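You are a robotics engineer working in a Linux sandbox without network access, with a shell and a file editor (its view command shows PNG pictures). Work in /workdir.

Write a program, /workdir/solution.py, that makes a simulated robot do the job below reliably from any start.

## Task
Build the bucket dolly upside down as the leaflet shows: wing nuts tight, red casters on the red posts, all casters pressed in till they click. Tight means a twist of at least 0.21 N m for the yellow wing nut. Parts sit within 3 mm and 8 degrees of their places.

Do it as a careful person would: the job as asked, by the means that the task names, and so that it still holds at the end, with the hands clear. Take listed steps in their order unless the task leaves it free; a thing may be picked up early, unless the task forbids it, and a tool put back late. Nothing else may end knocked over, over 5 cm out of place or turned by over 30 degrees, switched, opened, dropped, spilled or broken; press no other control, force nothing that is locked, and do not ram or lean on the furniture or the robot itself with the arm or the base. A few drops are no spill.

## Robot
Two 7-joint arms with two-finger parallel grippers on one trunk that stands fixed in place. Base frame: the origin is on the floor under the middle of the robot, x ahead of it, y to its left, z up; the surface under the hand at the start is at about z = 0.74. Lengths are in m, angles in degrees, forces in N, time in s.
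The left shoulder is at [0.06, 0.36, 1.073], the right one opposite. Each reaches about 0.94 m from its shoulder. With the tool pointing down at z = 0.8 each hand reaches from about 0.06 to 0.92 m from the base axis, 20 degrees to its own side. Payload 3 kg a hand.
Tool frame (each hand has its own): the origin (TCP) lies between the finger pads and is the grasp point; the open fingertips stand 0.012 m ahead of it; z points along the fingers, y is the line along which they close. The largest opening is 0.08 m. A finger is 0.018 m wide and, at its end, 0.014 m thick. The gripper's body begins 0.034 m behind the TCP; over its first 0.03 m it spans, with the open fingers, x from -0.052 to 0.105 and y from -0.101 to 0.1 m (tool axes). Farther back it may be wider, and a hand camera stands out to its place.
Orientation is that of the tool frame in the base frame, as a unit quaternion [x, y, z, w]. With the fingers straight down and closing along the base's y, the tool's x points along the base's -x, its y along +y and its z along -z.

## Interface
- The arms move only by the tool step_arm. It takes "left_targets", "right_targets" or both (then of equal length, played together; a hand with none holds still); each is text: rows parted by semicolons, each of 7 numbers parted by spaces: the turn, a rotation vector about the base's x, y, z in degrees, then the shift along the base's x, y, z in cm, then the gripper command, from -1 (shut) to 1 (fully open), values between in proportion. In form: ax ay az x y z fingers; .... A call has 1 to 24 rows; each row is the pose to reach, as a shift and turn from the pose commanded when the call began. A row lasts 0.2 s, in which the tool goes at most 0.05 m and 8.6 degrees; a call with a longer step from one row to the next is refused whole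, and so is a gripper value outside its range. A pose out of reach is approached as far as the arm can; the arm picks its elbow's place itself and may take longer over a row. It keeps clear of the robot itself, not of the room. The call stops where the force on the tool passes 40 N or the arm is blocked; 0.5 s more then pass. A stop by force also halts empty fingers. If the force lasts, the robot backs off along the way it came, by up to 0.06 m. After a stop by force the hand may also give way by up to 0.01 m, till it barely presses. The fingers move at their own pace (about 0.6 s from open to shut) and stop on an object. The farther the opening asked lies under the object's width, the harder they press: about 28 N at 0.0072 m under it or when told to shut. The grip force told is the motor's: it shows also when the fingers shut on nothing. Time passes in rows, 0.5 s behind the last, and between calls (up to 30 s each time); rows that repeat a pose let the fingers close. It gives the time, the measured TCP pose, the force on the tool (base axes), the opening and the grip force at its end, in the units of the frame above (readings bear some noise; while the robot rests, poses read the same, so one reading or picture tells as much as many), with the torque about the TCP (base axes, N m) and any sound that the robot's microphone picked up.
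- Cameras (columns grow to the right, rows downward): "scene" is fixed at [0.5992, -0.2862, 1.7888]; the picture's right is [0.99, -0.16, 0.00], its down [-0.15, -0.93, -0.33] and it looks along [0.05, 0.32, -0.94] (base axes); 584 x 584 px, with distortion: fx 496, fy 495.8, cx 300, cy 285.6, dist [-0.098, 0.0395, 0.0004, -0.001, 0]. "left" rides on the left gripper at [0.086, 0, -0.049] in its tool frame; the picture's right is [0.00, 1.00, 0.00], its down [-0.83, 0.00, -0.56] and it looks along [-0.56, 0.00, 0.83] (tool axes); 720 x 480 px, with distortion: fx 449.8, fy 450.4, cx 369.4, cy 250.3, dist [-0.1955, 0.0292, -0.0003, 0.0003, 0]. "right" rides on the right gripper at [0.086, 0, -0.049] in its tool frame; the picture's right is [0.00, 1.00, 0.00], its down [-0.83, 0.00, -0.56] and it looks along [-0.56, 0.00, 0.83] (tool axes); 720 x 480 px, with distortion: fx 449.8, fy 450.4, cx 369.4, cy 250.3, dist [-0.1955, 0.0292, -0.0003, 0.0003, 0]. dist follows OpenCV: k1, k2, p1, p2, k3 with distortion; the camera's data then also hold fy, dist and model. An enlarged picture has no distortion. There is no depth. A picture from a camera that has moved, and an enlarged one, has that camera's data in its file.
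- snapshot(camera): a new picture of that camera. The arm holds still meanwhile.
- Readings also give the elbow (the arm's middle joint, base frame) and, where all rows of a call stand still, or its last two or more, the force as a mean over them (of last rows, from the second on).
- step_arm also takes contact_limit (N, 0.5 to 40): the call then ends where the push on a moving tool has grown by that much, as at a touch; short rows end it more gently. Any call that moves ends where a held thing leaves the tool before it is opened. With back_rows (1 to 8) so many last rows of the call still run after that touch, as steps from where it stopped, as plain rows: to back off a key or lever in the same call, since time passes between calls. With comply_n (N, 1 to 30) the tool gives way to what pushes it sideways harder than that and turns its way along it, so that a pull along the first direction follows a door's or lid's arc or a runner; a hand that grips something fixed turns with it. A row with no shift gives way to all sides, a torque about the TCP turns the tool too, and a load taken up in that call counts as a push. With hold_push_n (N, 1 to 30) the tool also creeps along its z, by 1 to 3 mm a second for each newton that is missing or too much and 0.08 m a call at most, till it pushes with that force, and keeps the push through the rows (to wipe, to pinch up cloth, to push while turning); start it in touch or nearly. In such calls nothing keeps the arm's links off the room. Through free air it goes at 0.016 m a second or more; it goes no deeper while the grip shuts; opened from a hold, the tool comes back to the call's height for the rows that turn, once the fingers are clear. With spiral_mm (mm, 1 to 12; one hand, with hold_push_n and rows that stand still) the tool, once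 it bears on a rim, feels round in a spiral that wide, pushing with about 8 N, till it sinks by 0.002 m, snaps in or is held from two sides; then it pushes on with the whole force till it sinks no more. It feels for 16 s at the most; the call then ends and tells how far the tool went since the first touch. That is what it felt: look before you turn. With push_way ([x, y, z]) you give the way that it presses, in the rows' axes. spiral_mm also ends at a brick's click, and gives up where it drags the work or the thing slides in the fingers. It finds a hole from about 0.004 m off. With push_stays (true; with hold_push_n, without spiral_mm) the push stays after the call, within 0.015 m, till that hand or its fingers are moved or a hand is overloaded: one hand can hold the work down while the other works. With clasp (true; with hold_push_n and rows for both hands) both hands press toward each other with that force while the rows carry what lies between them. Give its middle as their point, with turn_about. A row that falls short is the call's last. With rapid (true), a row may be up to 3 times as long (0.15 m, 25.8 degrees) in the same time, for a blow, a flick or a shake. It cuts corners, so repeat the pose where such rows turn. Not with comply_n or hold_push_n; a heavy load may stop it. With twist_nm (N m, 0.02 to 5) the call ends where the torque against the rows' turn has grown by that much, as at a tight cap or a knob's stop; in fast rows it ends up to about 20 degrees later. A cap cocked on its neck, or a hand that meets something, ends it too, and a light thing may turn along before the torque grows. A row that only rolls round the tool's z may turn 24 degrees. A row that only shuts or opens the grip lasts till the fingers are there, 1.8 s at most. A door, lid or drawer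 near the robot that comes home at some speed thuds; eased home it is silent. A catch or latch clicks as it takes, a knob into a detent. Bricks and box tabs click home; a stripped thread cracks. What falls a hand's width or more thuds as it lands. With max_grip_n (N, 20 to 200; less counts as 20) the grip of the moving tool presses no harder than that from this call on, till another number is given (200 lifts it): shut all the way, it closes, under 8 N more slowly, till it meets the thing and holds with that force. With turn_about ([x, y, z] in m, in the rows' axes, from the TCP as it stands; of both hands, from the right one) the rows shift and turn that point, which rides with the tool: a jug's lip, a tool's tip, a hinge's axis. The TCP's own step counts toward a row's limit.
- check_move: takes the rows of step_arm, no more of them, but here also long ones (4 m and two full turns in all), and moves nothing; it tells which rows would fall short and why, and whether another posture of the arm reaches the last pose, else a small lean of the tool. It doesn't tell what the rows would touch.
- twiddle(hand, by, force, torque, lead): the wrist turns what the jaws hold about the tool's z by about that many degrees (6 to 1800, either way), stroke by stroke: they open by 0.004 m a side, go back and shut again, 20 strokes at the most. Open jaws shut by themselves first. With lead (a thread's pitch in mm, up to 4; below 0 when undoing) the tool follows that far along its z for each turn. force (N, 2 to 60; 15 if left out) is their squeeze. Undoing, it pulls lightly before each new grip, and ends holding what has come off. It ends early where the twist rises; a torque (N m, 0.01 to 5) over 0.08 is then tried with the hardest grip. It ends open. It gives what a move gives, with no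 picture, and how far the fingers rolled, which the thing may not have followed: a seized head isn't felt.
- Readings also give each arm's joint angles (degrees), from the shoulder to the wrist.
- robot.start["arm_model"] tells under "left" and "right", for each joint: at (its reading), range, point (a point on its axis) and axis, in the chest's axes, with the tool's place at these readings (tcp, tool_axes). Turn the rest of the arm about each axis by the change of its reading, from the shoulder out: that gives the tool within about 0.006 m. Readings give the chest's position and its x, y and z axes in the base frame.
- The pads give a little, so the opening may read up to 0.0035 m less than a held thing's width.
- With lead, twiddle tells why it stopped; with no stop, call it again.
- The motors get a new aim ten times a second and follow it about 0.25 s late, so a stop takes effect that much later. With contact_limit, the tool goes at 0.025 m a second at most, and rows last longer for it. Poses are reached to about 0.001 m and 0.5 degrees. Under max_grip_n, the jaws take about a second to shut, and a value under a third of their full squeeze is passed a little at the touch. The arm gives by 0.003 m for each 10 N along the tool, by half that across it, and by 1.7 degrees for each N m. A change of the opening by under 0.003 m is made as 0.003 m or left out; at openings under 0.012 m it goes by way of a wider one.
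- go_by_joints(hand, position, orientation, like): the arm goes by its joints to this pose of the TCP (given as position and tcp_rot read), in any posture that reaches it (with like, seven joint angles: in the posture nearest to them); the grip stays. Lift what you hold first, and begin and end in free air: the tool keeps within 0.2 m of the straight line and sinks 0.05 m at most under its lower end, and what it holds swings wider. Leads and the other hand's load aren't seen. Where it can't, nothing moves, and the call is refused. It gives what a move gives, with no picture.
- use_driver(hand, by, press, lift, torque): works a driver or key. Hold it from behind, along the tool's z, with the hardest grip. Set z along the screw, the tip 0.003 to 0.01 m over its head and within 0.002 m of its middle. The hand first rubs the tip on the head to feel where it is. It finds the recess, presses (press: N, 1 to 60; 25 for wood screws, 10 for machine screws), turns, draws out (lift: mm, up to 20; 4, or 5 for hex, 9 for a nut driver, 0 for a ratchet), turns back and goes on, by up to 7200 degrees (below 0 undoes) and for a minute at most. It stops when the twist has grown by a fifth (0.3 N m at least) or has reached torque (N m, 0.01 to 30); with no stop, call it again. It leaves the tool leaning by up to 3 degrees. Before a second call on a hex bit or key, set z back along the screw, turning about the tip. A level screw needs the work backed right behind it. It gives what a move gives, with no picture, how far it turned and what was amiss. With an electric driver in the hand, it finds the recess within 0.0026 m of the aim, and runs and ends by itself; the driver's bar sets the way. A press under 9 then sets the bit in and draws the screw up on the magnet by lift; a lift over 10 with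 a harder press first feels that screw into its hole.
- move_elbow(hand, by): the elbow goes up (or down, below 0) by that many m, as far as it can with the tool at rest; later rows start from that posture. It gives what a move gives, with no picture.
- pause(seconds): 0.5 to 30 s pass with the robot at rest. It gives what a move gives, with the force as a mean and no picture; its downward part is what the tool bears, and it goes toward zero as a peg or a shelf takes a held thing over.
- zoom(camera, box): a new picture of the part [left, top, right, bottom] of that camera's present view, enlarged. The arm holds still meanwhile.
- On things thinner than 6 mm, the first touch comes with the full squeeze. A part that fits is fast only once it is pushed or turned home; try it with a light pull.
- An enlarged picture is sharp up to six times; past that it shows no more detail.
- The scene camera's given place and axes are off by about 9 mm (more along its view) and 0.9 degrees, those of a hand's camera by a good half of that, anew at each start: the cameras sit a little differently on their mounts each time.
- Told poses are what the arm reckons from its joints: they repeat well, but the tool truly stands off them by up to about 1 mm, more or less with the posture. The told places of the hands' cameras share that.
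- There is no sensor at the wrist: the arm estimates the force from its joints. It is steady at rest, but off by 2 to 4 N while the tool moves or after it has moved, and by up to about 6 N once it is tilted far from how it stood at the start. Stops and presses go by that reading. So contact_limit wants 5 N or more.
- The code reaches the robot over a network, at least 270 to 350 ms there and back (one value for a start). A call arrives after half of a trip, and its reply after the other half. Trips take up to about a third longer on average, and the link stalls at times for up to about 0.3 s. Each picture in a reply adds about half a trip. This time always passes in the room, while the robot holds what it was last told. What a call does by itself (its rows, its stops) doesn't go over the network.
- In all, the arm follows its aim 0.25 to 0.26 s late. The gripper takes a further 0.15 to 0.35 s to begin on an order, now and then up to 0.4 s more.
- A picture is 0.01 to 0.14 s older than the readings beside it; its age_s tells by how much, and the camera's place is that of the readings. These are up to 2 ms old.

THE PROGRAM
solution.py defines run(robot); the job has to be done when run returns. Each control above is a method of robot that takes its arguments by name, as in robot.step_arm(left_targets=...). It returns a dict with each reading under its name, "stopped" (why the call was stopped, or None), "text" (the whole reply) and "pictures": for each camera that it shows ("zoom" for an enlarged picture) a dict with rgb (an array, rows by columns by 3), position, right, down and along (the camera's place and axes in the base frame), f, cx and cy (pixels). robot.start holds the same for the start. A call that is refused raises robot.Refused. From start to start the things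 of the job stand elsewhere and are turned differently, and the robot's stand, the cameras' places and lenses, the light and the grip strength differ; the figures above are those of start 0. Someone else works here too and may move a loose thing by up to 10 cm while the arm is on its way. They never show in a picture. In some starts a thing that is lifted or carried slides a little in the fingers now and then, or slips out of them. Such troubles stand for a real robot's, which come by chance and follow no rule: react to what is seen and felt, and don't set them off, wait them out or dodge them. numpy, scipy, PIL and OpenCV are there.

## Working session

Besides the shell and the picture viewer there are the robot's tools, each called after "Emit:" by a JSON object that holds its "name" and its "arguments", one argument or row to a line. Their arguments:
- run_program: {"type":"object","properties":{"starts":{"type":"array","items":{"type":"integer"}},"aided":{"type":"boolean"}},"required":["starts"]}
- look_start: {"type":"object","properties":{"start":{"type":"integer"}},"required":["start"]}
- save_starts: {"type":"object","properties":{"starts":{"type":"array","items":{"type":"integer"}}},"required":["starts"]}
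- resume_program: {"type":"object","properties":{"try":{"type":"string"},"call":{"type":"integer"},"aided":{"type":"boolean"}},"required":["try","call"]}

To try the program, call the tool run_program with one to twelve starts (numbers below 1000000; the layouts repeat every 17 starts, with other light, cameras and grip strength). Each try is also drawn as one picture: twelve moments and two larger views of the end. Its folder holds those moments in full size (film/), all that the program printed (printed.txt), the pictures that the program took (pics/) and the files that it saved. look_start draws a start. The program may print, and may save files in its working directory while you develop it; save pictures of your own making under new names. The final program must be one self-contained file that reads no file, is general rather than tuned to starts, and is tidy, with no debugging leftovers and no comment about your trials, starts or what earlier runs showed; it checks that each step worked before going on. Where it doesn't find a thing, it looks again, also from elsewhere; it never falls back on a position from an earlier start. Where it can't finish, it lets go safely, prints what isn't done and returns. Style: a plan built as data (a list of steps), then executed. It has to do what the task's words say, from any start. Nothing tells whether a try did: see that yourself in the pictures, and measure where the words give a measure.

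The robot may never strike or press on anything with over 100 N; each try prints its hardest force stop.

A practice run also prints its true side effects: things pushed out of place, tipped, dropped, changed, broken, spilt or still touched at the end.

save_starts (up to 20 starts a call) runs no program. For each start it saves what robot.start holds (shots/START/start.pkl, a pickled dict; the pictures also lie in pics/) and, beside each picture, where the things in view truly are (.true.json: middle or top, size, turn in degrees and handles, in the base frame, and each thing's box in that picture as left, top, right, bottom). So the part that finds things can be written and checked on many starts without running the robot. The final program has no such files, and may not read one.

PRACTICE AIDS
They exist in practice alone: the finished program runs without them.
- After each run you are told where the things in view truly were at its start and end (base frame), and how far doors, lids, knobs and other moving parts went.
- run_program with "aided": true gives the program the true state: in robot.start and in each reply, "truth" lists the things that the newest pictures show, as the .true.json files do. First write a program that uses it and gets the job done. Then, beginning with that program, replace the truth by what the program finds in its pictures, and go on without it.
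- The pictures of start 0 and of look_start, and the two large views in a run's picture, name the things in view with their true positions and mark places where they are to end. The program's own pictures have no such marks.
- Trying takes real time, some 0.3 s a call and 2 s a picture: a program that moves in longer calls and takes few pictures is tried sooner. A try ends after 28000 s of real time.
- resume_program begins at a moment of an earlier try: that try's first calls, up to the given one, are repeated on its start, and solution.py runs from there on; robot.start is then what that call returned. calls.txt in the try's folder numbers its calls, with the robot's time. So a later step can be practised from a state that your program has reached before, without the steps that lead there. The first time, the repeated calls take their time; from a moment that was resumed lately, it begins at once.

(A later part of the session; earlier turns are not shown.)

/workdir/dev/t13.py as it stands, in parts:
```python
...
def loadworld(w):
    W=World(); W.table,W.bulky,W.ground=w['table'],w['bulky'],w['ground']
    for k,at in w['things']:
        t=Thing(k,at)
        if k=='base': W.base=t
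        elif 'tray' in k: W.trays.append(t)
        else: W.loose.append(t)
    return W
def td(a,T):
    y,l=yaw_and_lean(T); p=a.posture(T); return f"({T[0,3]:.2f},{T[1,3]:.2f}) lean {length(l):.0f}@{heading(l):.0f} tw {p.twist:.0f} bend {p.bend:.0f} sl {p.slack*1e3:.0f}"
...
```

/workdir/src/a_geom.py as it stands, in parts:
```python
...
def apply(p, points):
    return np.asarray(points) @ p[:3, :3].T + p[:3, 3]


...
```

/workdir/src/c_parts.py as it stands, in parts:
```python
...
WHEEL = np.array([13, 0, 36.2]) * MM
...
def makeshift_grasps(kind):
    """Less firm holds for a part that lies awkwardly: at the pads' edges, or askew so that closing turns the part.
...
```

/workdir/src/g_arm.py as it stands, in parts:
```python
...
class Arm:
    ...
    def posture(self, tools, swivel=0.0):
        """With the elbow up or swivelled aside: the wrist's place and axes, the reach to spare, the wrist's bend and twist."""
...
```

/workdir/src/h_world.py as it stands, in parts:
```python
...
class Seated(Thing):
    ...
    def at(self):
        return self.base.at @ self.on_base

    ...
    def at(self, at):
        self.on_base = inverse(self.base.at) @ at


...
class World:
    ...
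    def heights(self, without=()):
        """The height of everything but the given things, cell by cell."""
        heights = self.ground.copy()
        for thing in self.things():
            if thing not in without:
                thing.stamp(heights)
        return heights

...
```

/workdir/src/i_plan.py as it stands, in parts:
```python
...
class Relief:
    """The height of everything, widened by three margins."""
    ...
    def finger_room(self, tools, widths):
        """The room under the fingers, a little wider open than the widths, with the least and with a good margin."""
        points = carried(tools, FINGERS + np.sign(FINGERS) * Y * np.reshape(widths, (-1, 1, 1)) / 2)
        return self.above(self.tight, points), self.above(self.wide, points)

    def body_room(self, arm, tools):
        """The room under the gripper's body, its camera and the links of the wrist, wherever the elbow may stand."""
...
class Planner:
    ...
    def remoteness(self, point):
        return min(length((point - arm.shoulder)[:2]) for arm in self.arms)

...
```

View /workdir/dev/v.png

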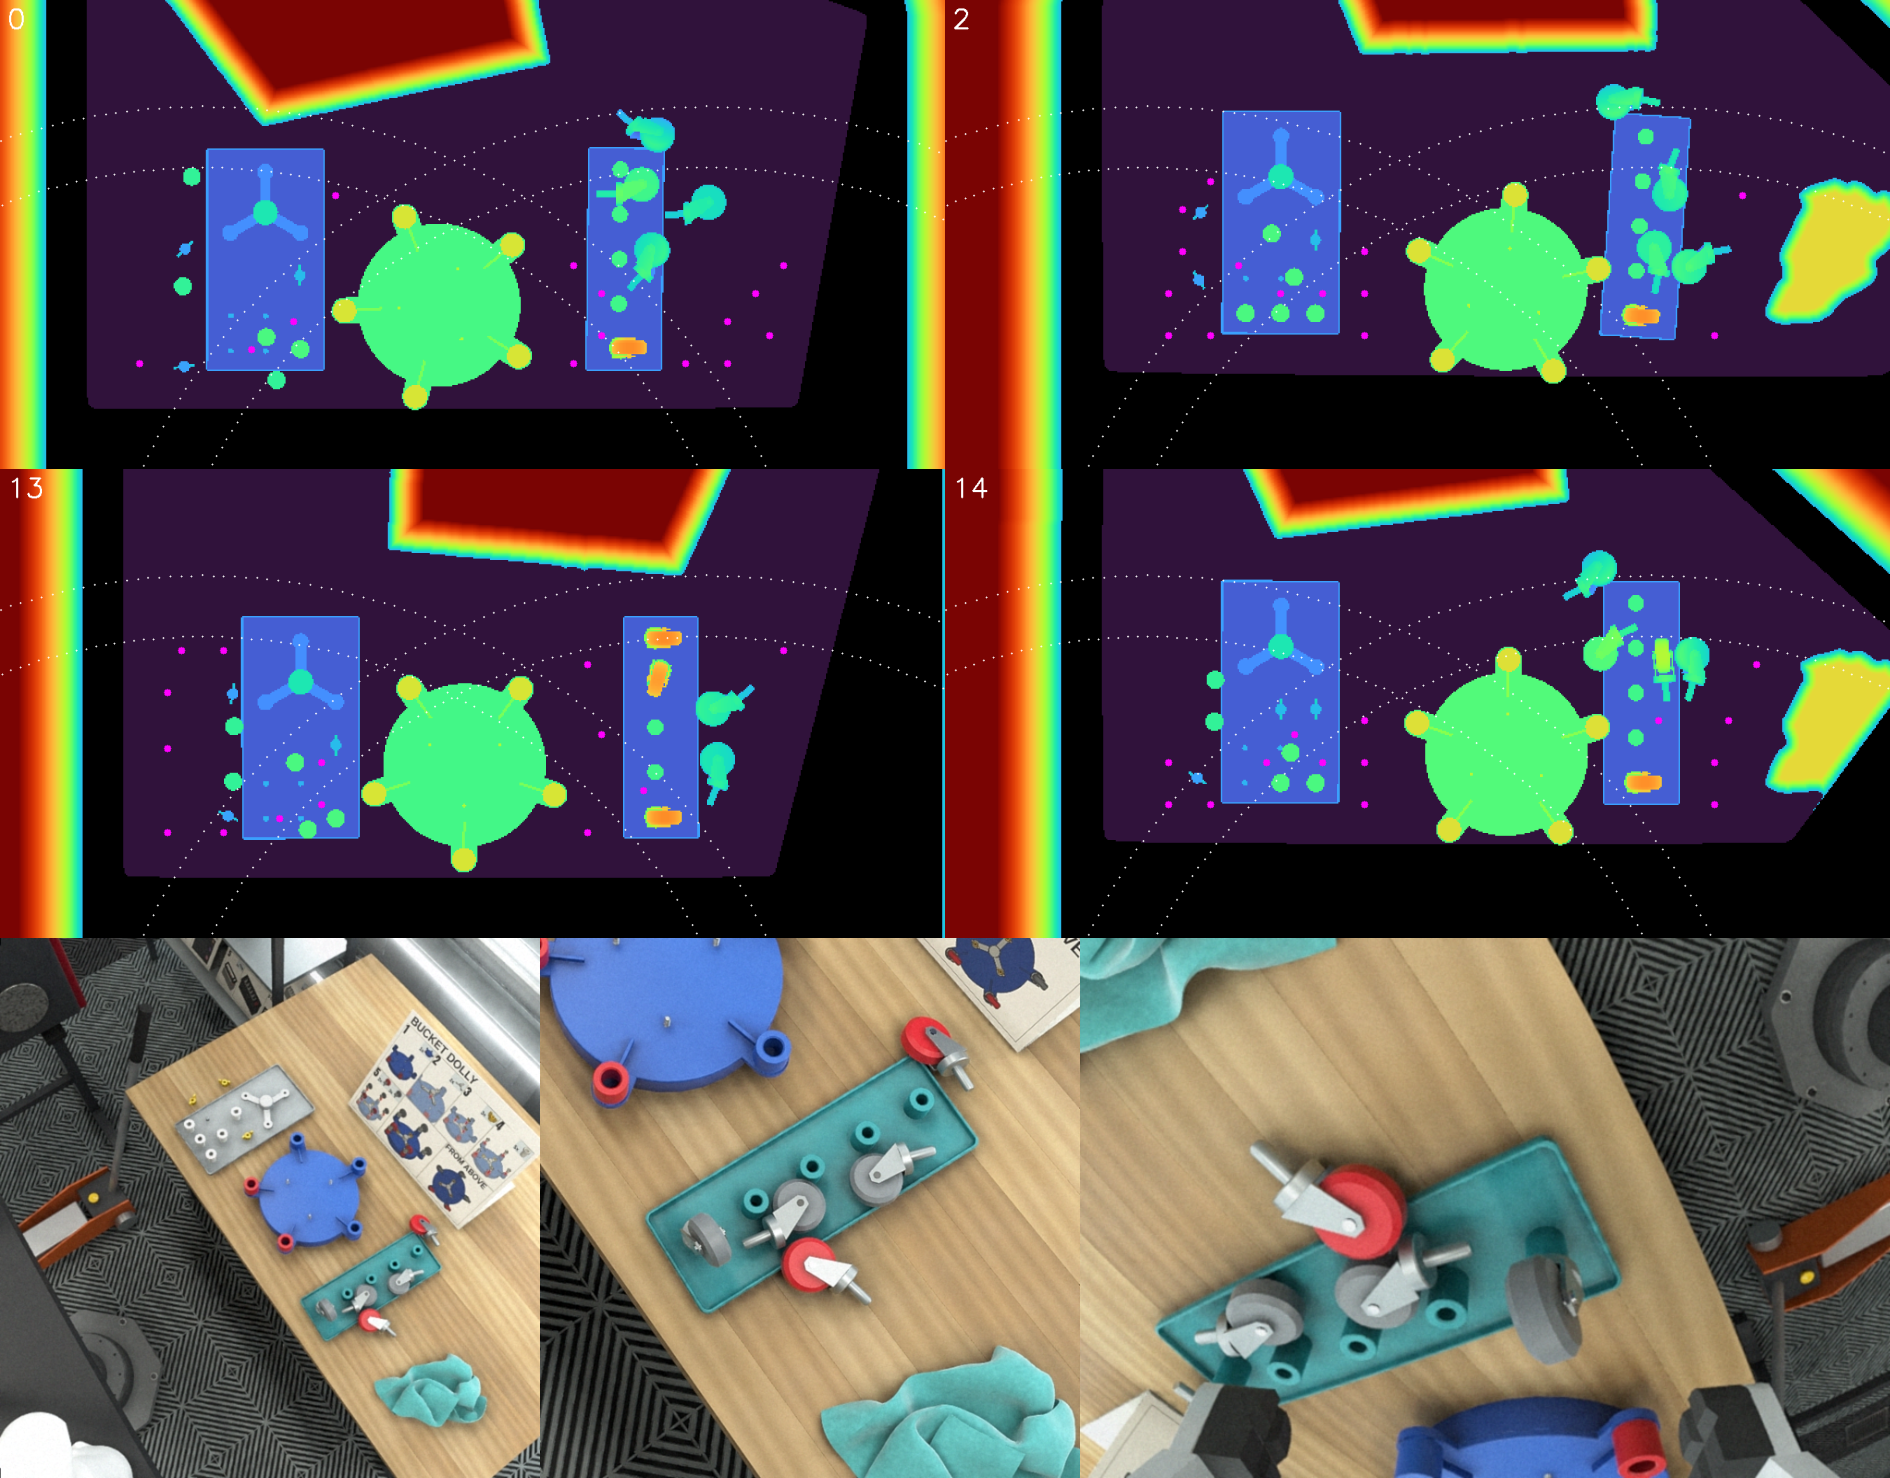

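Emit:
{"name": "save_starts", "arguments": {
  "starts": [19,36]
}}

```text
shots/19: start.pkl, pics/000_scene.true.json, pics/000_right.true.json, pics/000_left.true.json
shots/36: start.pkl, pics/000_scene.true.json, pics/000_right.true.json, pics/000_left.true.json
```

```bash
cd /workdir/dev; cat > t24.py <<'E'
from t13 import *
for s,kind in((2,'red caster'),(14,'grey caster')):
    W=loadworld(pickle.load(open(f'/workdir/dev/world{s}.pkl','rb'))); arms=[Arm(Fake,'left'),Arm(Fake,'right')]; P=Planner(W,arms); a=arms[1]
    t=max((x for x in W.loose if x.kind==kind),key=lambda x:P.remoteness(x.core)); print(t.at)
    for n,p in(('wheel',WHEEL),('collar',(0,0,.004)),('tip',(0,0,-.026))): q=apply(t.at,p); print(n,q,round(P.remoteness(q),4))
    tools,shut,ext,wid,own=makeshift_grasps(kind); T=t.at@tools; po=a.posture(T); lean=np.degrees(np.arccos(-T[:,2,2])); R=Relief(W.heights([t]))
    i=np.flatnonzero((po.slack>-.012)&(lean<62)&(po.bend>0)); tight,wide=R.finger_room(T[i],np.maximum(ext[i]-.003,.004)); body=R.body_room(a,T[i])
    sc=np.minimum(po.slack[i],tight)
    for k in np.argsort(-sc)[:8]: j=i[k]; print(td(a,T[j]),f"tight {tight[k]*1e3:.1f} body {body[k]*1e3:.0f} w {wid[j]*1e3:.0f} ext {ext[j]*1e3:.0f} own {own[j]:.1f}")
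E
OMP_NUM_THREADS=1 python t24.py; python - <<'E'
import json,glob
for s in(2,19,36):
    f=glob.glob(f'/workdir/shots/{s}/pics/*scene*.true.json')
    if f:
        j=json.load(open(f[0])); j=j if isinstance(j,list) else j.get('things',j)
        print(s,[(t['name'][:8],t.get('centre')) for t in j if 'red' in t['name'] or 'base' in t['name']])
E
```

```text
[[-0.91    0.3615  0.203   0.9575]
 [ 0.2497  0.0871  0.9644 -0.3448]
 [ 0.3309  0.9283 -0.1695  0.7607]
 [ 0.      0.      0.      1.    ]]
wheel [ 0.953  -0.3066  0.7589] 0.8946
collar [ 0.9583 -0.3409  0.7601] 0.8985
tip [ 0.9522 -0.3698  0.7651] 0.8923
(0.95,-0.37) lean 40@-8 tw 115 bend 19 sl 2 tight 9.4 body -32 w 10 ext 15 own 5.7
(0.95,-0.37) lean 40@-8 tw -65 bend 19 sl 2 tight 9.4 body -32 w 10 ext 15 own 5.7
(0.95,-0.37) lean 40@8 tw 108 bend 19 sl 2 tight 2.8 body -46 w 10 ext 14 own 2.4
(0.95,-0.37) lean 40@8 tw -72 bend 19 sl 2 tight 2.8 body -46 w 10 ext 14 own 2.4
(0.95,-0.37) lean 40@8 tw 88 bend 19 sl 2 tight 4.3 body -19 w 10 ext 15 own 5.7
(0.95,-0.37) lean 40@8 tw -92 bend 19 sl 2 tight 4.3 body -19 w 10 ext 15 own 5.7
(0.95,-0.37) lean 40@-8 tw -45 bend 20 sl 1 tight 4.3 body -42 w 10 ext 12 own 3.1
(0.95,-0.37) lean 40@-8 tw 135 bend 20 sl 1 tight 4.3 body -42 w 10 ext 12 own 3.1
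[[ 0.8389  0.2502  0.4834  0.9286]
 [ 0.4262  0.2506 -0.8692 -0.2599]
 [-0.3386  0.9352  0.1036  0.7572]
 [ 0.      0.      0.      1.    ]]
wheel [ 0.957  -0.2858  0.7566] 0.9001
collar [ 0.9305 -0.2634  0.7577] 0.8759
tip [ 0.916  -0.2373  0.7546] 0.8648
(0.91,-0.24) lean 59@-37 tw -22 bend 41 sl 8 tight 9.1 body -65 w 10 ext 13 own 4.4
(0.91,-0.24) lean 59@-37 tw 158 bend 41 sl 8 tight 9.1 body -96 w 10 ext 13 own 4.4
(0.91,-0.24) lean 50@-32 tw 150 bend 34 sl 11 tight 7.8 body -80 w 10 ext 13 own 4.4
(0.91,-0.24) lean 50@-32 tw -30 bend 34 sl 11 tight 7.8 body -55 w 10 ext 13 own 4.4
(0.92,-0.24) lean 59@-37 tw -23 bend 41 sl 7 tight 7.8 body -66 w 10 ext 13 own 3.5
(0.92,-0.24) lean 59@-37 tw 157 bend 41 sl 7 tight 7.8 body -89 w 10 ext 13 own 3.5
(0.91,-0.24) lean 59@-26 tw 165 bend 30 sl 18 tight 6.8 body -96 w 10 ext 14 own 5.7
(0.91,-0.24) lean 59@-26 tw -15 bend 30 sl 18 tight 6.8 body -66 w 10 ext 14 own 5.7
2 [('dolly ba', [0.793, -0.103, 0.773]), ('red cast', [0.725, -0.432, 0.757]), ('red cast', [0.952, -0.325, 0.76])]
19 [('dolly ba', [0.793, -0.103, 0.773]), ('red cast', [0.725, -0.432, 0.757]), ('red cast', [0.951, -0.325, 0.76])]
36 [('dolly ba', [0.793, -0.103, 0.773]), ('red cast', [0.725, -0.432, 0.757]), ('red cast', [0.951, -0.325, 0.76])]
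```

```bash
cd /workdir/dev; sed -i 's/sc=np.minimum(po.slack\[i\],tight)/sc=np.min([po.slack[i],tight,body,(po.bend[i]-7)*1e-3],axis=0)/; s/po.slack>-.012/po.slack>-.02/' t24.py; OMP_NUM_THREADS=1 python t24.py | grep lean
```

```text
(0.94,-0.35) lean 40@8 tw 158 bend 15 sl 7 tight -8.7 body -9 w 10 ext 42 own 4.8
(0.94,-0.35) lean 40@8 tw 158 bend 15 sl 6 tight -8.8 body -9 w 10 ext 42 own 4.9
(0.94,-0.35) lean 40@8 tw -22 bend 15 sl 7 tight -8.7 body -10 w 10 ext 42 own 4.8
(0.94,-0.35) lean 40@8 tw -22 bend 15 sl 6 tight -8.8 body -11 w 10 ext 42 own 4.9
(0.94,-0.35) lean 40@8 tw 159 bend 16 sl 4 tight -10.7 body -11 w 10 ext 42 own 4.0
(0.95,-0.31) lean 55@-36 tw -58 bend 37 sl -10 tight 10.5 body -11 w 50 ext 56 own 3.1
(0.94,-0.35) lean 40@8 tw 159 bend 16 sl 4 tight -11.4 body -12 w 10 ext 42 own 4.0
(0.94,-0.31) lean 44@-40 tw -82 bend 42 sl -13 tight -8.6 body -1 w 50 ext 58 own 4.4
(0.95,-0.28) lean 43@-13 tw -103 bend 23 sl -5 tight 6.8 body -2 w 50 ext 56 own 3.2
(0.95,-0.29) lean 45@-14 tw -86 bend 22 sl -6 tight 6.5 body -6 w 50 ext 50 own 4.4
(0.95,-0.28) lean 42@-15 tw -117 bend 26 sl -7 tight -1.6 body -6 w 50 ext 59 own 3.7
(0.96,-0.28) lean 43@-13 tw -104 bend 24 sl -8 tight 11.5 body 2 w 50 ext 51 own 4.0
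(0.96,-0.28) lean 42@-15 tw -117 bend 26 sl -11 tight 2.4 body -2 w 50 ext 58 own 4.4
(0.95,-0.28) lean 45@-14 tw -85 bend 22 sl -4 tight 2.3 body -11 w 50 ext 51 own 3.7
(0.96,-0.29) lean 36@3 tw -124 bend 27 sl -11 tight 13.4 body 7 w 50 ext 51 own 4.4
(0.95,-0.29) lean 38@-20 tw -78 bend 32 sl -12 tight 0.4 body 15 w 50 ext 50 own 5.7
```

```bash
cd /workdir; ls; wc -l src/*.py; ls dev | head -80; ls runs | tail -30
```

```text
dev
log.txt
pics
runs
shots
solution.py
src
start0
    99 src/a_geom.py
   135 src/b_shape.py
   198 src/c_parts.py
    94 src/d_view.py
   127 src/e_fit.py
   127 src/f_search.py
   207 src/g_arm.py
   323 src/h_world.py
   385 src/i_plan.py
   545 src/j_job.py
  2240 total
build.sh
cal014.pkl
cam0.pkl
collect.py
common.py
dims.py
dims2.py
dims3.py
e1.py
e10.py
e11.py
e2.py
e3.py
e4.py
e5.py
e6.py
e7.py
e8.py
e9.py
lg.sh
mini.py
mini2.py
mkw.py
mont.py
sc0.png
sc1.png
sc2.png
short.sh
sim_a.txt
sim_b.txt
sub.py
t1.py
t10.py
t11.py
t12.py
t13.py
t14.py
t15.py
t16.py
t17.py
t18.py
t19.py
t2.py
t20.py
t21.py
t22.py
t23.py
t24.py
t3.py
t4.py
t5.py
t6.py
t7.py
t8.py
t9.py
tab.py
v.png
v1.png
v2.png
world0.pkl
world1.pkl
world10.pkl
world11.pkl
world12.pkl
world13.pkl
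world14.pkl
world15.pkl
world16.pkl
world2.pkl
world3.pkl
world4.pkl
world5.pkl
world6.pkl
world7.pkl
world8.pkl
world9.pkl
wrap.py
010_start1
011_start1
012_start1
013_start1
014_start10
014_start14
014_start2
014_start5
014_start7
014_start8
015_start3
016_start3
017_start1
017_start8
018_start8
019_start1
019_start8
020_start5
020_start8
021_start0
021_start1
021_start11
021_start12
021_start13
021_start15
021_start16
021_start3
021_start4
021_start6
021_start9
```

```bash
cd /workdir; cat src/a_*.py src/b_*.py
```

```text
"""Builds the bucket dolly: brace, wing nuts, caster sockets and casters on the upturned base."""
import functools
import itertools
from collections import Counter, namedtuple
from dataclasses import dataclass

import cv2
import numpy as np
from scipy import ndimage, optimize
from scipy.spatial.transform import Rotation

MM = 1e-3
X, Y, Z = np.eye(3)


# ---------------------------------------------------------------- poses (4 x 4 matrices)

def pose(rotation=None, position=(0, 0, 0)):
    out = np.eye(4)
    if rotation is not None:
        out[:3, :3] = rotation
    out[:3, 3] = position
    return out


def turn(axis, degrees):
    return Rotation.from_rotvec(np.asarray(axis, float) * degrees, degrees=True).as_matrix()


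def spin(axis, degrees):
    return pose(turn(axis, degrees))


def shift(x=0.0, y=0.0, z=0.0):
    return pose(None, (x, y, z))


def inverse(p):
    return pose(p[:3, :3].T, -p[:3, :3].T @ p[:3, 3])


def apply(p, points):
    return np.asarray(points) @ p[:3, :3].T + p[:3, 3]


def small_motion(six):
    """The pose for a rotation vector (radians) followed by a shift."""
    return pose(Rotation.from_rotvec(six[:3]).as_matrix(), six[3:])


def six_of(p):
    return np.r_[Rotation.from_matrix(p[:3, :3]).as_rotvec(), p[:3, 3]]


def unit(v):
    v = np.asarray(v, float)
    return v / np.maximum(np.linalg.norm(v, axis=-1, keepdims=True), 1e-12)


def length(v):
    return float(np.linalg.norm(v))


def angle_between(a, b):
    return float(np.degrees(np.arccos(np.clip(unit(a) @ unit(b), -1, 1))))


def turn_between(a, b):
    """Degrees from one pose's orientation to another's."""
    return float(np.degrees(np.arccos(np.clip((np.sum(a[:3, :3] * b[:3, :3]) - 1) / 2, -1, 1))))


def aligning(a, b):
    """The smallest rotation that takes direction a to direction b."""
    axis = np.cross(a, b)
    if length(axis) < 1e-9:
        axis = np.cross(a, X if abs(a[0]) < 0.9 else Y)
    return turn(unit(axis), angle_between(a, b))


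def heading(v):
    return float(np.degrees(np.arctan2(v[1], v[0])))


def toward(degrees):
    return turn(Z, degrees)[:, 0]


def wrapped(degrees, period=360.0):
    return (degrees + period / 2) % period - period / 2


def blend(a, b, share):
    rotation = Rotation.from_matrix(b[:3, :3] @ a[:3, :3].T).as_rotvec() * share
    return pose(Rotation.from_rotvec(rotation).as_matrix() @ a[:3, :3], a[:3, 3] + share * (b[:3, 3] - a[:3, 3]))


def tilt(p):
    return angle_between(p[:3, 2], Z)

# ---------------------------------------------------------------- shapes made of convex solids

COLOURS = ("grey", "white", "red", "blue", "yellow", "teal")


class Solid:
    """A convex solid, given as a stack of polygons in mm. A bore only lends its rims as edges."""

    def __init__(self, rings, colour, at=None, bore=False):
        rings = np.asarray(rings, float) * MM
        self.rings = rings if at is None else apply(at, rings)
        self.colour, self.bore = COLOURS.index(colour), bore
        v = self.rings
        onward = np.roll(v, -1, axis=1) - v
        self.sides = unit(np.cross(onward[:-1] + onward[1:], v[1:] - v[:-1]))
        self.axis = unit(np.cross(onward[0, 0], onward[0, 1]))
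        self.normals = np.vstack([self.sides.reshape(-1, 3), -self.axis, self.axis])
        self.offsets = np.sum(self.normals * np.vstack([v[:-1].reshape(-1, 3), v[0, 0], v[-1, 0]]), axis=1)

    def edges(self):
        """Both ends of each edge and the normals of the two faces that meet there."""
        v, cap = self.rings, np.tile(self.axis, (1, self.rings.shape[1], 1))
        if self.bore:
            return [a.reshape(-1, 3) for a in (v[-1], np.roll(v[-1], -1, axis=0), cap, cap)]
        faces = np.vstack([-cap, self.sides, cap])
        around = v, np.roll(v, -1, axis=1), faces[:-1], faces[1:]
        upward = v[:-1], v[1:], self.sides, np.roll(self.sides, 1, axis=1)
        return [np.vstack([a.reshape(-1, 3), b.reshape(-1, 3)]) for a, b in zip(around, upward)]


def lathe(profile, colour, at=None, sides=28, bore=False):
    """A turned solid from (radius, height) pairs, bottom first."""
    a = np.arange(sides) * 2 * np.pi / sides
    swell = 2 / (1 + np.cos(np.pi / sides))
    return Solid([np.c_[swell * r * np.cos(a), swell * r * np.sin(a), np.full(sides, h)] for r, h in profile],
                 colour, at, bore)


def bore(radius, height, colour, at=None):
    return lathe([(radius, height - 1), (radius, height)], colour, at, bore=True)


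def prism(polygon, low, high, colour, at=None):
    """A counterclockwise polygon drawn out along z."""
    return Solid([[(x, y, h) for x, y in polygon] for h in (low, high)], colour, at)


def block(xs, ys, zs, colour, at=None):
    return prism([(xs[0], ys[0]), (xs[1], ys[0]), (xs[1], ys[1]), (xs[0], ys[1])], *zs, colour, at)


def sphere_points(count):
    z = 1 - (2 * np.arange(count) + 1) / count
    around = np.arange(count) * np.pi * (3 - np.sqrt(5))
    return np.c_[np.sqrt(1 - z * z) * np.cos(around), np.sqrt(1 - z * z) * np.sin(around), z]


def evenly(items, count):
    return items[np.linspace(0, len(items) - 1, count).round().astype(int)]


SIGHT_LINES = sphere_points(300)
Sight = namedtuple("Sight", "edge along face colour")


class Shape:
    """A union of convex solids, with points strewn along its edges. The first solid is its core."""

    def __init__(self, solids, spacing):
        self.solids = [s for s in solids if not s.bore]
        self.core = solids[0].rings.mean(axis=(0, 1))
        self.sights = {}
        self.normals = np.vstack([s.normals for s in self.solids])
        self.offsets = np.concatenate([s.offsets for s in self.solids])
        self.firsts = np.cumsum([0] + [len(s.offsets) for s in self.solids[:-1]])
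        self.corners = np.vstack([s.rings.reshape(-1, 3) for s in self.solids])
        self.middle = (self.corners.min(axis=0) + self.corners.max(axis=0)) / 2
        self.radius = np.linalg.norm(self.corners - self.middle, axis=1).max()
        per_solid = [s.edges() for s in solids]
        a, b, left, right = (np.vstack(column) for column in zip(*per_solid))
        owner = np.concatenate([np.full(len(e[0]), i) for i, e in enumerate(per_solid)])
        counts = np.maximum(1, np.round(np.linalg.norm(b - a, axis=1) / (spacing * MM))).astype(int)
        edge = np.repeat(np.arange(len(a)), counts)
        share = np.concatenate([(np.arange(n) + 0.5) / n for n in counts])
        points = a[edge] + share[:, None] * (b - a)[edge]
        rim = np.array([s.bore for s in solids])[owner[edge]]
        sharp = np.sum(left[edge] * right[edge], axis=1) < 0.85
        across, out = 0.3 * MM * unit(left - right)[edge], 0.3 * MM * unit(left + right)[edge]
        flush = sharp & ((self.depth(points + across) > 0) | (self.depth(points - across) > 0))
        keep = rim | ~((flush & (self.depth(points + out) < 0)) | (self.depth(points) > 0.1 * MM))
        self.edge, self.share = edge[keep], share[keep]
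        self.points, self.rim, self.sharp = points[keep], rim[keep], sharp[keep]
        self.along, self.left, self.right = unit(b - a)[self.edge], left[self.edge], right[self.edge]
        self.colour = np.array([s.colour for s in solids])[owner[self.edge]]

    def depth(self, points):
        """How far each point lies inside the shape (below zero: outside)."""
        return np.minimum.reduceat(self.offsets - points @ self.normals.T, self.firsts, axis=1).max(axis=1)

    def cast(self, origins, ways, swell=0.0):
        """After what share of its way each ray meets each solid (infinite where it doesn't)."""
        rate = ways @ self.normals.T
        t = (self.offsets + swell - origins @ self.normals.T) / np.where(np.abs(rate) < 1e-12, 1e-12, rate)
        enter = np.maximum.reduceat(np.where(rate <= -1e-12, t, 0.0), self.firsts, axis=1).clip(0)
        leave = np.minimum.reduceat(np.where(rate > -1e-12, t, np.inf), self.firsts, axis=1)
        return np.where(leave > enter, enter, np.inf)

    def hides(self, points, eye, swell=-0.15 * MM):
        """Whether the shape lies between each point and the eye."""
        return (self.cast(points, eye - points, swell) < 1).any(axis=1)

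    def seen_edges(self, eye):
        """The edge points in sight, and for outline points the direction that leads off the shape."""
        look = eye - self.points
        left, right = np.sum(self.left * look, axis=1) > 0, np.sum(self.right * look, axis=1) > 0
        index = np.flatnonzero((left != right) | (left & (self.sharp | self.rim)))
        lift = np.where(self.rim[index], 1.5 * MM, 0.0)[:, None] * self.left[index]
        index = index[~self.hides(self.points[index] + lift, eye)]
        return index, (left != right)[index, None] * unit(self.left[index] + self.right[index])

    def sight(self, line):
        """A few edge and face points that show from afar along one of SIGHT_LINES."""
        if line not in self.sights:
            way = SIGHT_LINES[line]
            index = evenly(self.seen_edges(self.middle + way)[0], 72)
            frame = aligning(Z, way)
            flat = (self.corners - self.middle) @ frame
            lattice = itertools.product(*(np.linspace(flat[:, k].min(), flat[:, k].max(), 16)[1:-1] for k in (0, 1)), [1])
            origins = self.middle + np.array(list(lattice)) @ frame.T
            t = self.cast(origins, np.tile(-way, (len(origins), 1)))
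            hit = evenly(np.flatnonzero(t.min(axis=1) < 2), 28)
            self.sights[line] = Sight(self.points[index], self.along[index], origins[hit] - t[hit].min(axis=1)[:, None] * way,
                                      np.array([self.solids[k].colour for k in t[hit].argmin(axis=1)]))
        return self.sights[line]
```

```bash
cd /workdir; cat src/c_*.py src/d_*.py
```

```text
# ---------------------------------------------------------------- the kit (sizes in mm; z is each part's axis)

DECK = 36 * MM
POST_TOP = 66 * MM
BRACE_ARM = 5.6 * MM
WHEEL = np.array([13, 0, 36.2]) * MM
POSTS = [shift(*135 * MM * toward(90 + 72 * k)) for k in range(5)]
POST_COLOURS = ("blue", "blue", "red", "red", "blue")
STUDS = [shift(*58 * MM * toward(90 + 120 * k)) for k in range(3)]
PEGS = [shift(x * MM, y * MM) for x, y in ((-130, 50), (-130, 0), (-130, -50), (-80, 50), (-80, 0))]
CUPS = [shift(64 * MM * k, 8 * MM) for k in range(-2, 3)]


def base_shape():
    solids = [lathe([(116.4, 0), (116.4, 35.8)], "blue", sides=60)]
    for k, (at, colour) in enumerate(zip(POSTS, POST_COLOURS)):
        solids += [lathe([(16.8, 35.8), (16.8, 66)], colour, at, 24), bore(9.5, 64.9, colour, at),
                   lathe([(18.9, 28.6), (18.9, 35.8)], "blue", at, 20),
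                   block((108, 135), (-18.9, 18.9), (28.6, 35.8), "blue", spin(Z, 90 + 72 * k)),
                   block((82, 119), (-2, 2), (35.8, 44), "blue", spin(Z, 90 + 72 * k))]
    solids += [lathe([(2.4, 35.8), (2.4, 54), (1.8, 54.6)], "grey", at, 12) for at in STUDS]
    return Shape(solids, 3)


def brace_shape():
    solids = [lathe([(18, 0), (18, 21), (16, 23)], "grey")]
    for k, at in enumerate(STUDS):
        solids += [block((8, 58), (-7.7, 7.7), (0, 5.6), "grey", spin(Z, 90 + 120 * k)),
                   lathe([(11.6, 0), (11.6, 5.6)], "grey", at, 24), bore(3.7, 5.6, "grey", at)]
    return Shape(solids, 2)


def nut_shape():
    wing = [(6.5, 1.7), (10.9, 1.7), (15, 8.7), (15, 18.3), (9, 18.3), (6.5, 12.3)]
    solids = [lathe([(8, 0), (8, 12.2)], "yellow"), bore(3.35, 12.3, "yellow")]
    return Shape(solids + [prism(wing, -1.95, 1.95, "yellow", spin(Z, a) @ spin(X, 90)) for a in (0, 180)], 1)


def socket_shape():
    return Shape([lathe([(8.3, 0), (9, 0.8), (9, 25)], "white"), lathe([(13, 25), (13, 31.8)], "white"),
                  bore(5.5, 30.9, "white")], 1.3)


def caster_shape(colour):
    axle = shift(*WHEEL) @ spin(X, 90)
    plate = [(-12.8, 8.2), (15, 8.2), (21, 37.1), (17.1, 42.9), (8.9, 42.9), (5.2, 37.1)]
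    return Shape([lathe([(21, -10), (25, -6), (25, 6), (21, 10)], colour, axle, 32),
                  lathe([(4.1, -28), (5, -26.5), (5, -1)], "grey", sides=14), lathe([(15, -1), (16, 0), (16, 8.2)], "grey"),
                  lathe([(3.6, -15), (3.6, 15)], "grey", axle, 10),
                  prism(plate, 11.6, 14, "grey", spin(X, 90)), prism(plate, -14, -11.6, "grey", spin(X, 90))], 2)


def tray_shape(long, wide, colour, fittings):
    walls = [block((2 - a, a - 2), (b - 2.3, b), (0, 12), colour, spin(Z, angle))
             for angle, (a, b) in zip((0, 90, 180, 270), 2 * [(long / 2, wide / 2), (wide / 2, long / 2)])]
    floor = block((2.3 - long / 2, long / 2 - 2.3), (2.3 - wide / 2, wide / 2 - 2.3), (0, 4), colour)
    return Shape([floor] + walls + fittings, 4)


def socket_tray_shape():
    return tray_shape(319.5, 169.5, "grey", [lathe([(4, 4), (4, 15)], "grey", at, 12) for at in PEGS])


def caster_tray_shape():
    cups = [(lathe([(11.7, 4), (11.7, 34)], "teal", at, 20), bore(5.7, 34, "teal", at)) for at in CUPS]
    return tray_shape(319.5, 109.5, "teal", list(itertools.chain(*cups)))


SHAPES = {"base": base_shape(), "socket tray": socket_tray_shape(), "caster tray": caster_tray_shape(),
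          "brace": brace_shape(), "nut": nut_shape(), "socket": socket_shape(),
          "red caster": caster_shape("red"), "grey caster": caster_shape("grey")}


@dataclass(eq=False)
class Seat:
    """A place that takes a part. The heights count from where the part ends."""
    name: str
    kind: str
    at: np.ndarray
    turns: tuple
    mouth: float
    rests_at: float
    let_go_at: float


ANY_TURN = tuple(range(0, 360, 15))
BRACE_SEATS = [Seat("the brace", "brace", shift(z=DECK), (0, 120, 240), 19 * MM, 0, 3 * MM)]
NUT_SEATS = [Seat(f"wing nut {k + 1}", "nut", at @ shift(z=DECK + BRACE_ARM), ANY_TURN[:12], 13 * MM, 6.5 * MM, 7.5 * MM)
             for k, at in enumerate(STUDS)]
SOCKET_SEATS = [Seat(f"socket {k + 1}", "socket", at @ shift(z=42.3 * MM), (0,), 24 * MM, 0, 9 * MM)
                for k, at in enumerate(POSTS)]
CASTER_SEATS = [Seat(f"caster {k + 1}", "red caster" if colour == "red" else "grey caster", at @ shift(z=75 * MM),
                     ANY_TURN, 27 * MM, 1.5 * MM, 10 * MM) for k, (at, colour) in enumerate(zip(POSTS, POST_COLOURS))]
CUP_SEATS = [Seat("a cup", "", at @ shift(z=35 * MM), ANY_TURN, 27 * MM, 0, 10 * MM) for at in CUPS]
OPEN_FLOOR = Seat("a free spot", "", np.eye(4), (0,), 0, 0, 2 * MM)
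LAST_RESORT = Seat("a free spot", "", np.eye(4), (0,), 15 * MM, 0, 20 * MM)
SEATS = BRACE_SEATS + NUT_SEATS + SOCKET_SEATS + CASTER_SEATS
BENEATH = dict(zip(NUT_SEATS + CASTER_SEATS, 3 * BRACE_SEATS + SOCKET_SEATS))

DOWN = np.diag([-1.0, 1.0, -1.0])
Grasp = namedtuple("Grasp", "at width cost")
Kind = namedtuple("Kind", "count rests tumbled set_down symmetries grasps spans")


def grasps(point, width, closings, pitches, back, cost=0.0, within=np.eye(4)):
    """Tool poses on a part: closing along its y turned by each closing, pitched about that line, from both sides."""
    rotations = [turn(Z, closing + side) @ turn(Y, pitch) @ DOWN
                 for closing, side, pitch in itertools.product(closings, (0, 180), pitches)]
    return [Grasp(within @ pose(r, (np.array(point) - back * r[:, 2]) * MM), width * MM, cost) for r in rotations]


def span_of(point, width, closing):
    """A line across a part between two faces that the fingers can pinch."""
    return Grasp(pose(aligning(Y, closing), np.array(point) * MM), width * MM, 0.0)


def lying(tilts, rolls):
    """Ways to lie, each with the turn about the vertical after which it looks the same."""
    return [(turn(X, angle) @ turn(Z, roll), 360) for angle in tilts for roll in rolls]


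def either_way(*angles):
    return sorted({sign * angle for angle in angles for sign in (-1, 1)})


def caster_kind(count):
    by_axle = grasps((9, 0, 33), 30, [0], either_way(0, 10, 20, 30, 45, 60, 75, 90, 105), 3)
    by_tread = [grasp for about in (-20, 0, 20, 40) for grasp in
                grasps((0, 0, 0), 50, [90], either_way(35, 40, 45, 50, 60, 75, 90, 105, 120, 135), 4,
                       0.3 + abs(about) / 60, shift(*WHEEL) @ spin(Y, about))]
    by_stem = grasps((0, 0, -13), 10, range(0, 180, 30), either_way(60, 75, 90, 105, 120, 135), 4, 1.5)
    rests = lying([0], [0]) + lying((80, 96, 114), either_way(0, 25, 55, 90, 125, 155) + [180])
    spans = ([span_of((9, 0, 33), 30, Y)] + [span_of(WHEEL / MM + 17 * turn(Y, -angle) @ X, 20, Y) for angle in (0, 45, 90, 135)]
             + [span_of((13, y, 36.2), 50, turn(Y, angle) @ X) for y in (-4, 0, 4) for angle in range(-60, 61, 15)]
             + [span_of((13, y, 30.6), 61.2, Z) for y in (-4, 0, 4)]
             + [span_of((0, 0, z), width, toward(angle)) for z, width in ((4, 32), (-12, 10), (-21, 10)) for angle in ANY_TURN[:12:2]])
    set_down = [turn(X, 91), turn(X, -91), turn(Y, 59), turn(Y, -97.7)]
    return Kind(count, rests, lying((55, 140), range(0, 360, 45)), set_down, [0], by_axle + by_tread + by_stem, spans)


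def nut_kind():
    pitches = either_way(0, 10, 20, 30, 45, 60, 75, 90, 110, 130, 150, 165) + [180]
    holds = [grasp for back in (8, 10, 12.5) for grasp in
             grasps((0, 0, 9), 16, [0], pitches, back, (back - 8) / 6) + grasps((0, 0, 12), 30, [90], pitches, back, back / 6)]
    spans = [span_of((0, 0, 8), 16, Y), span_of((0, 0, 14), 30, X)] + [span_of((x, 0, 14), 4, Y) for x in (-12, 12)]
    return Kind(3, [(np.eye(3), 180)], lying((45, 70, 90, 115, 140, 175), range(0, 180, 30)),
                [np.eye(3), turn(X, 90)], [0, 180], holds, spans)


def socket_kind():
    pitches = either_way(0, 10, 20, 30, 40, 47, 60, 75, 90, 110, 130, 140, 160) + [180]
    by_flange = grasps((0, 0, 28), 26, [0], pitches, 7)
    by_body = grasps((0, 0, 10), 18, [0], [p for p in pitches if abs(p) >= 90], 7, 0.5)
    spans = ([span_of((0, 0, z), width, toward(angle)) for z, width in ((28.5, 26), (12, 18)) for angle in ANY_TURN[:12]]
             + [span_of(7 * toward(angle) + 16 * Z, 32, Z) for angle in ANY_TURN[::2]])
    return Kind(5, [(np.eye(3), 1)], lying((81, 100), [0]) + [(turn(X, 180), 1)], [np.eye(3), turn(X, 81)],
                ANY_TURN, by_flange + by_body, spans)


def brace_kind():
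    by_hub = grasps((0, 0, 18), 36, range(0, 180, 15), either_way(0, 10, 20, 30, 40), 4)
    spans = ([span_of((0, 0, 15), 36, toward(angle)) for angle in ANY_TURN[:12]]
             + [span_of(38 * toward(angle + 90) + 3 * Z, 15.4, toward(angle)) for angle in (0, 120, 240)])
    return Kind(1, [(np.eye(3), 120)], lying((12,), range(0, 120, 30)), [np.eye(3)], [0], by_hub, spans)


KINDS = {"brace": brace_kind(), "socket": socket_kind(), "nut": nut_kind(),
         "red caster": caster_kind(2), "grey caster": caster_kind(3)}
POST_GRASPS = [grasp for at in POSTS for grasp in grasps((0, 0, 58), 33.6, range(0, 180, 15), either_way(0, 12, 24), 3, 0, at)]
SKEWS = [(np.eye(4), 0)] + [(spin(unit(axis), sign * angle), angle / 12) for sign in (-1, 1)
                            for axis, angle in ((X, 15), (Z, 15), (Z, 35), (Z + X, 20), (Z - X, 20))]
PAD_SPOTS = [(x, z) for x in (-6, 0, 6) for z in (0, 4, 7.5, 10)]


@functools.cache
def makeshift_grasps(kind):
    """Less firm holds for a part that lies awkwardly: at the pads' edges, or askew so that closing turns the part.

    Gives the tool's poses on the part before and after closing, the widths before and after, and the costs."""
    points, columns = evenly(SHAPES[kind].points, 600), []
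    sides = np.array([spin(Y, angle) for angle in range(0, 360, 10)])
    for span, (x, z) in itertools.product(KINDS[kind].spans, PAD_SPOTS):
        spot = shift(-x * MM, 0, -z * MM)
        square, usable = span.at @ sides @ spot, True
        for skew, cost in SKEWS:
            tools = span.at @ sides @ skew @ spot
            u, v, w = np.moveaxis((points - tools[:, None, :3, 3]) @ tools[:, :3, :3], 2, 0)
            between = (np.abs(u) < 10 * MM) & (w < 12.5 * MM)
            low, high = np.where(between, v, 0).min(axis=1), np.where(between, v, 0).max(axis=1)
            if cost == 0:
                usable = (high - low < span.width + MM) & ~((np.abs(u) < 0.025) & (w < -0.03)).any(axis=1)
            tools[:, :3, 3] += (low + high)[:, None] / 2 * tools[:, :3, 1]
            keep = usable & (high - low < 0.073)
            for flip in (np.eye(4), spin(Z, 180)):
                columns.append((tools[keep] @ flip, square[keep] @ flip, np.maximum(high - low, span.width)[keep],
                                np.full(keep.sum(), span.width), np.full(keep.sum(), cost + 2 * (z / 10) ** 2 + abs(x) / 8)))
    return [np.concatenate(column) for column in zip(*columns)]

# ---------------------------------------------------------------- pictures

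def soft(value, width):
    return np.clip(0.5 + value / (2 * width), 0, 1)


class View:
    """One picture with its camera. The mount is the camera's true place within its told one."""

    def __init__(self, picture, camera):
        self.camera = camera
        axes = Rotation.from_matrix(np.array([picture[k] for k in ("right", "down", "along")]).T).as_matrix()
        self.told = pose(axes, picture["position"])
        self.f = np.array([picture["f"], picture.get("fy", picture["f"])])
        self.centre = np.array([picture["cx"], picture["cy"]]) - 0.5
        self.dist = np.array(picture.get("dist", np.zeros(5)), float)
        self.rgb = np.asarray(picture["rgb"])
        self.size = np.array(self.rgb.shape[1::-1])
        self.smooth = cv2.GaussianBlur(self.rgb.astype(np.float32), (0, 0), 0.8)
        self.blockers = []
        self._colours = None

    @property
    def place(self):
        return self.told @ self.camera.mount

    @property
    def eye(self):
        return self.place[:3, 3]

    def pixels_of_local(self, q):
        xy = q[..., :2] / np.maximum(q[..., 2:], 1e-3)
        x, y = xy[..., 0], xy[..., 1]
        r2 = np.minimum(x * x + y * y, 2.0)
        k1, k2, p1, p2, k3 = self.dist
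        gain = 1 + r2 * (k1 + r2 * (k2 + r2 * k3))
        bent = np.stack([x * gain + 2 * p1 * x * y + p2 * (r2 + 2 * x * x),
                         y * gain + p1 * (r2 + 2 * y * y) + 2 * p2 * x * y], axis=-1)
        return bent * self.f + self.centre

    def pixels(self, points):
        return self.pixels_of_local(apply(inverse(self.place), points))

    def rays(self, pixels):
        matrix = np.array([[self.f[0], 0, self.centre[0]], [0, self.f[1], self.centre[1]], [0, 0, 1]])
        xy = cv2.undistortPointsIter(np.asarray(pixels, float).reshape(-1, 1, 2), matrix, self.dist, None, None,
                                     (cv2.TERM_CRITERIA_COUNT, 30, 0)).reshape(-1, 2)
        return unit(np.c_[xy, np.ones(len(xy))]) @ self.place[:3, :3].T

    def on_level(self, pixels, height):
        rays = self.rays(pixels)
        return self.eye + rays * ((height - self.eye[2]) / np.minimum(rays[:, 2], -1e-3))[:, None]

    def inside(self, pixels, border=2):
        return np.all((pixels >= border) & (pixels <= self.size - 1 - border), axis=-1)

    def shows(self, points):
        """Which points no blocker hides."""
        free = np.ones(len(points), bool)
        for shape, at in self.blockers:
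            free[free] = ~shape.hides(apply(inverse(at), points[free]), apply(inverse(at), self.eye), 1.5 * MM)
        return free

    def pixel_size(self, point):
        return length(point - self.eye) / self.f[0]

    @property
    def colours(self):
        """For each pixel, how much it looks like each of COLOURS (0 to 1)."""
        if self._colours is None:
            r, g, b = np.log(self.smooth + 10).transpose(2, 0, 1)
            warm, cool = r - g, b - g
            neutral = soft(0.15 - np.abs(warm), 0.05) * soft(cool + 0.2, 0.06) * soft(0.2 - cool, 0.05)
            maps = dict(grey=neutral, white=neutral,
                        red=soft(warm - 0.52, 0.1) * soft(cool + 0.4, 0.1),
                        blue=soft(cool - 0.27, 0.08) * soft(-warm - 0.02, 0.1),
                        yellow=soft(-cool - 0.72, 0.12) * soft(0.42 - warm, 0.08),
                        teal=soft(-warm - 0.3, 0.1) * soft(0.18 - cool, 0.06))
            self._colours = np.dstack([maps[name] for name in COLOURS])
        return self._colours


def sample(image, pixels):
    """Bilinear values of an image at a (rows, columns, 2) array of pixels."""
    pixels = np.asarray(pixels, np.float32)
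    return cv2.remap(image, pixels[..., 0], pixels[..., 1], cv2.INTER_LINEAR, borderMode=cv2.BORDER_REPLICATE)


def nearest(image, pixels):
    u = np.clip(np.rint(pixels[..., 0]), 0, image.shape[1] - 1).astype(int)
    v = np.clip(np.rint(pixels[..., 1]), 0, image.shape[0] - 1).astype(int)
    return image[v, u]
```

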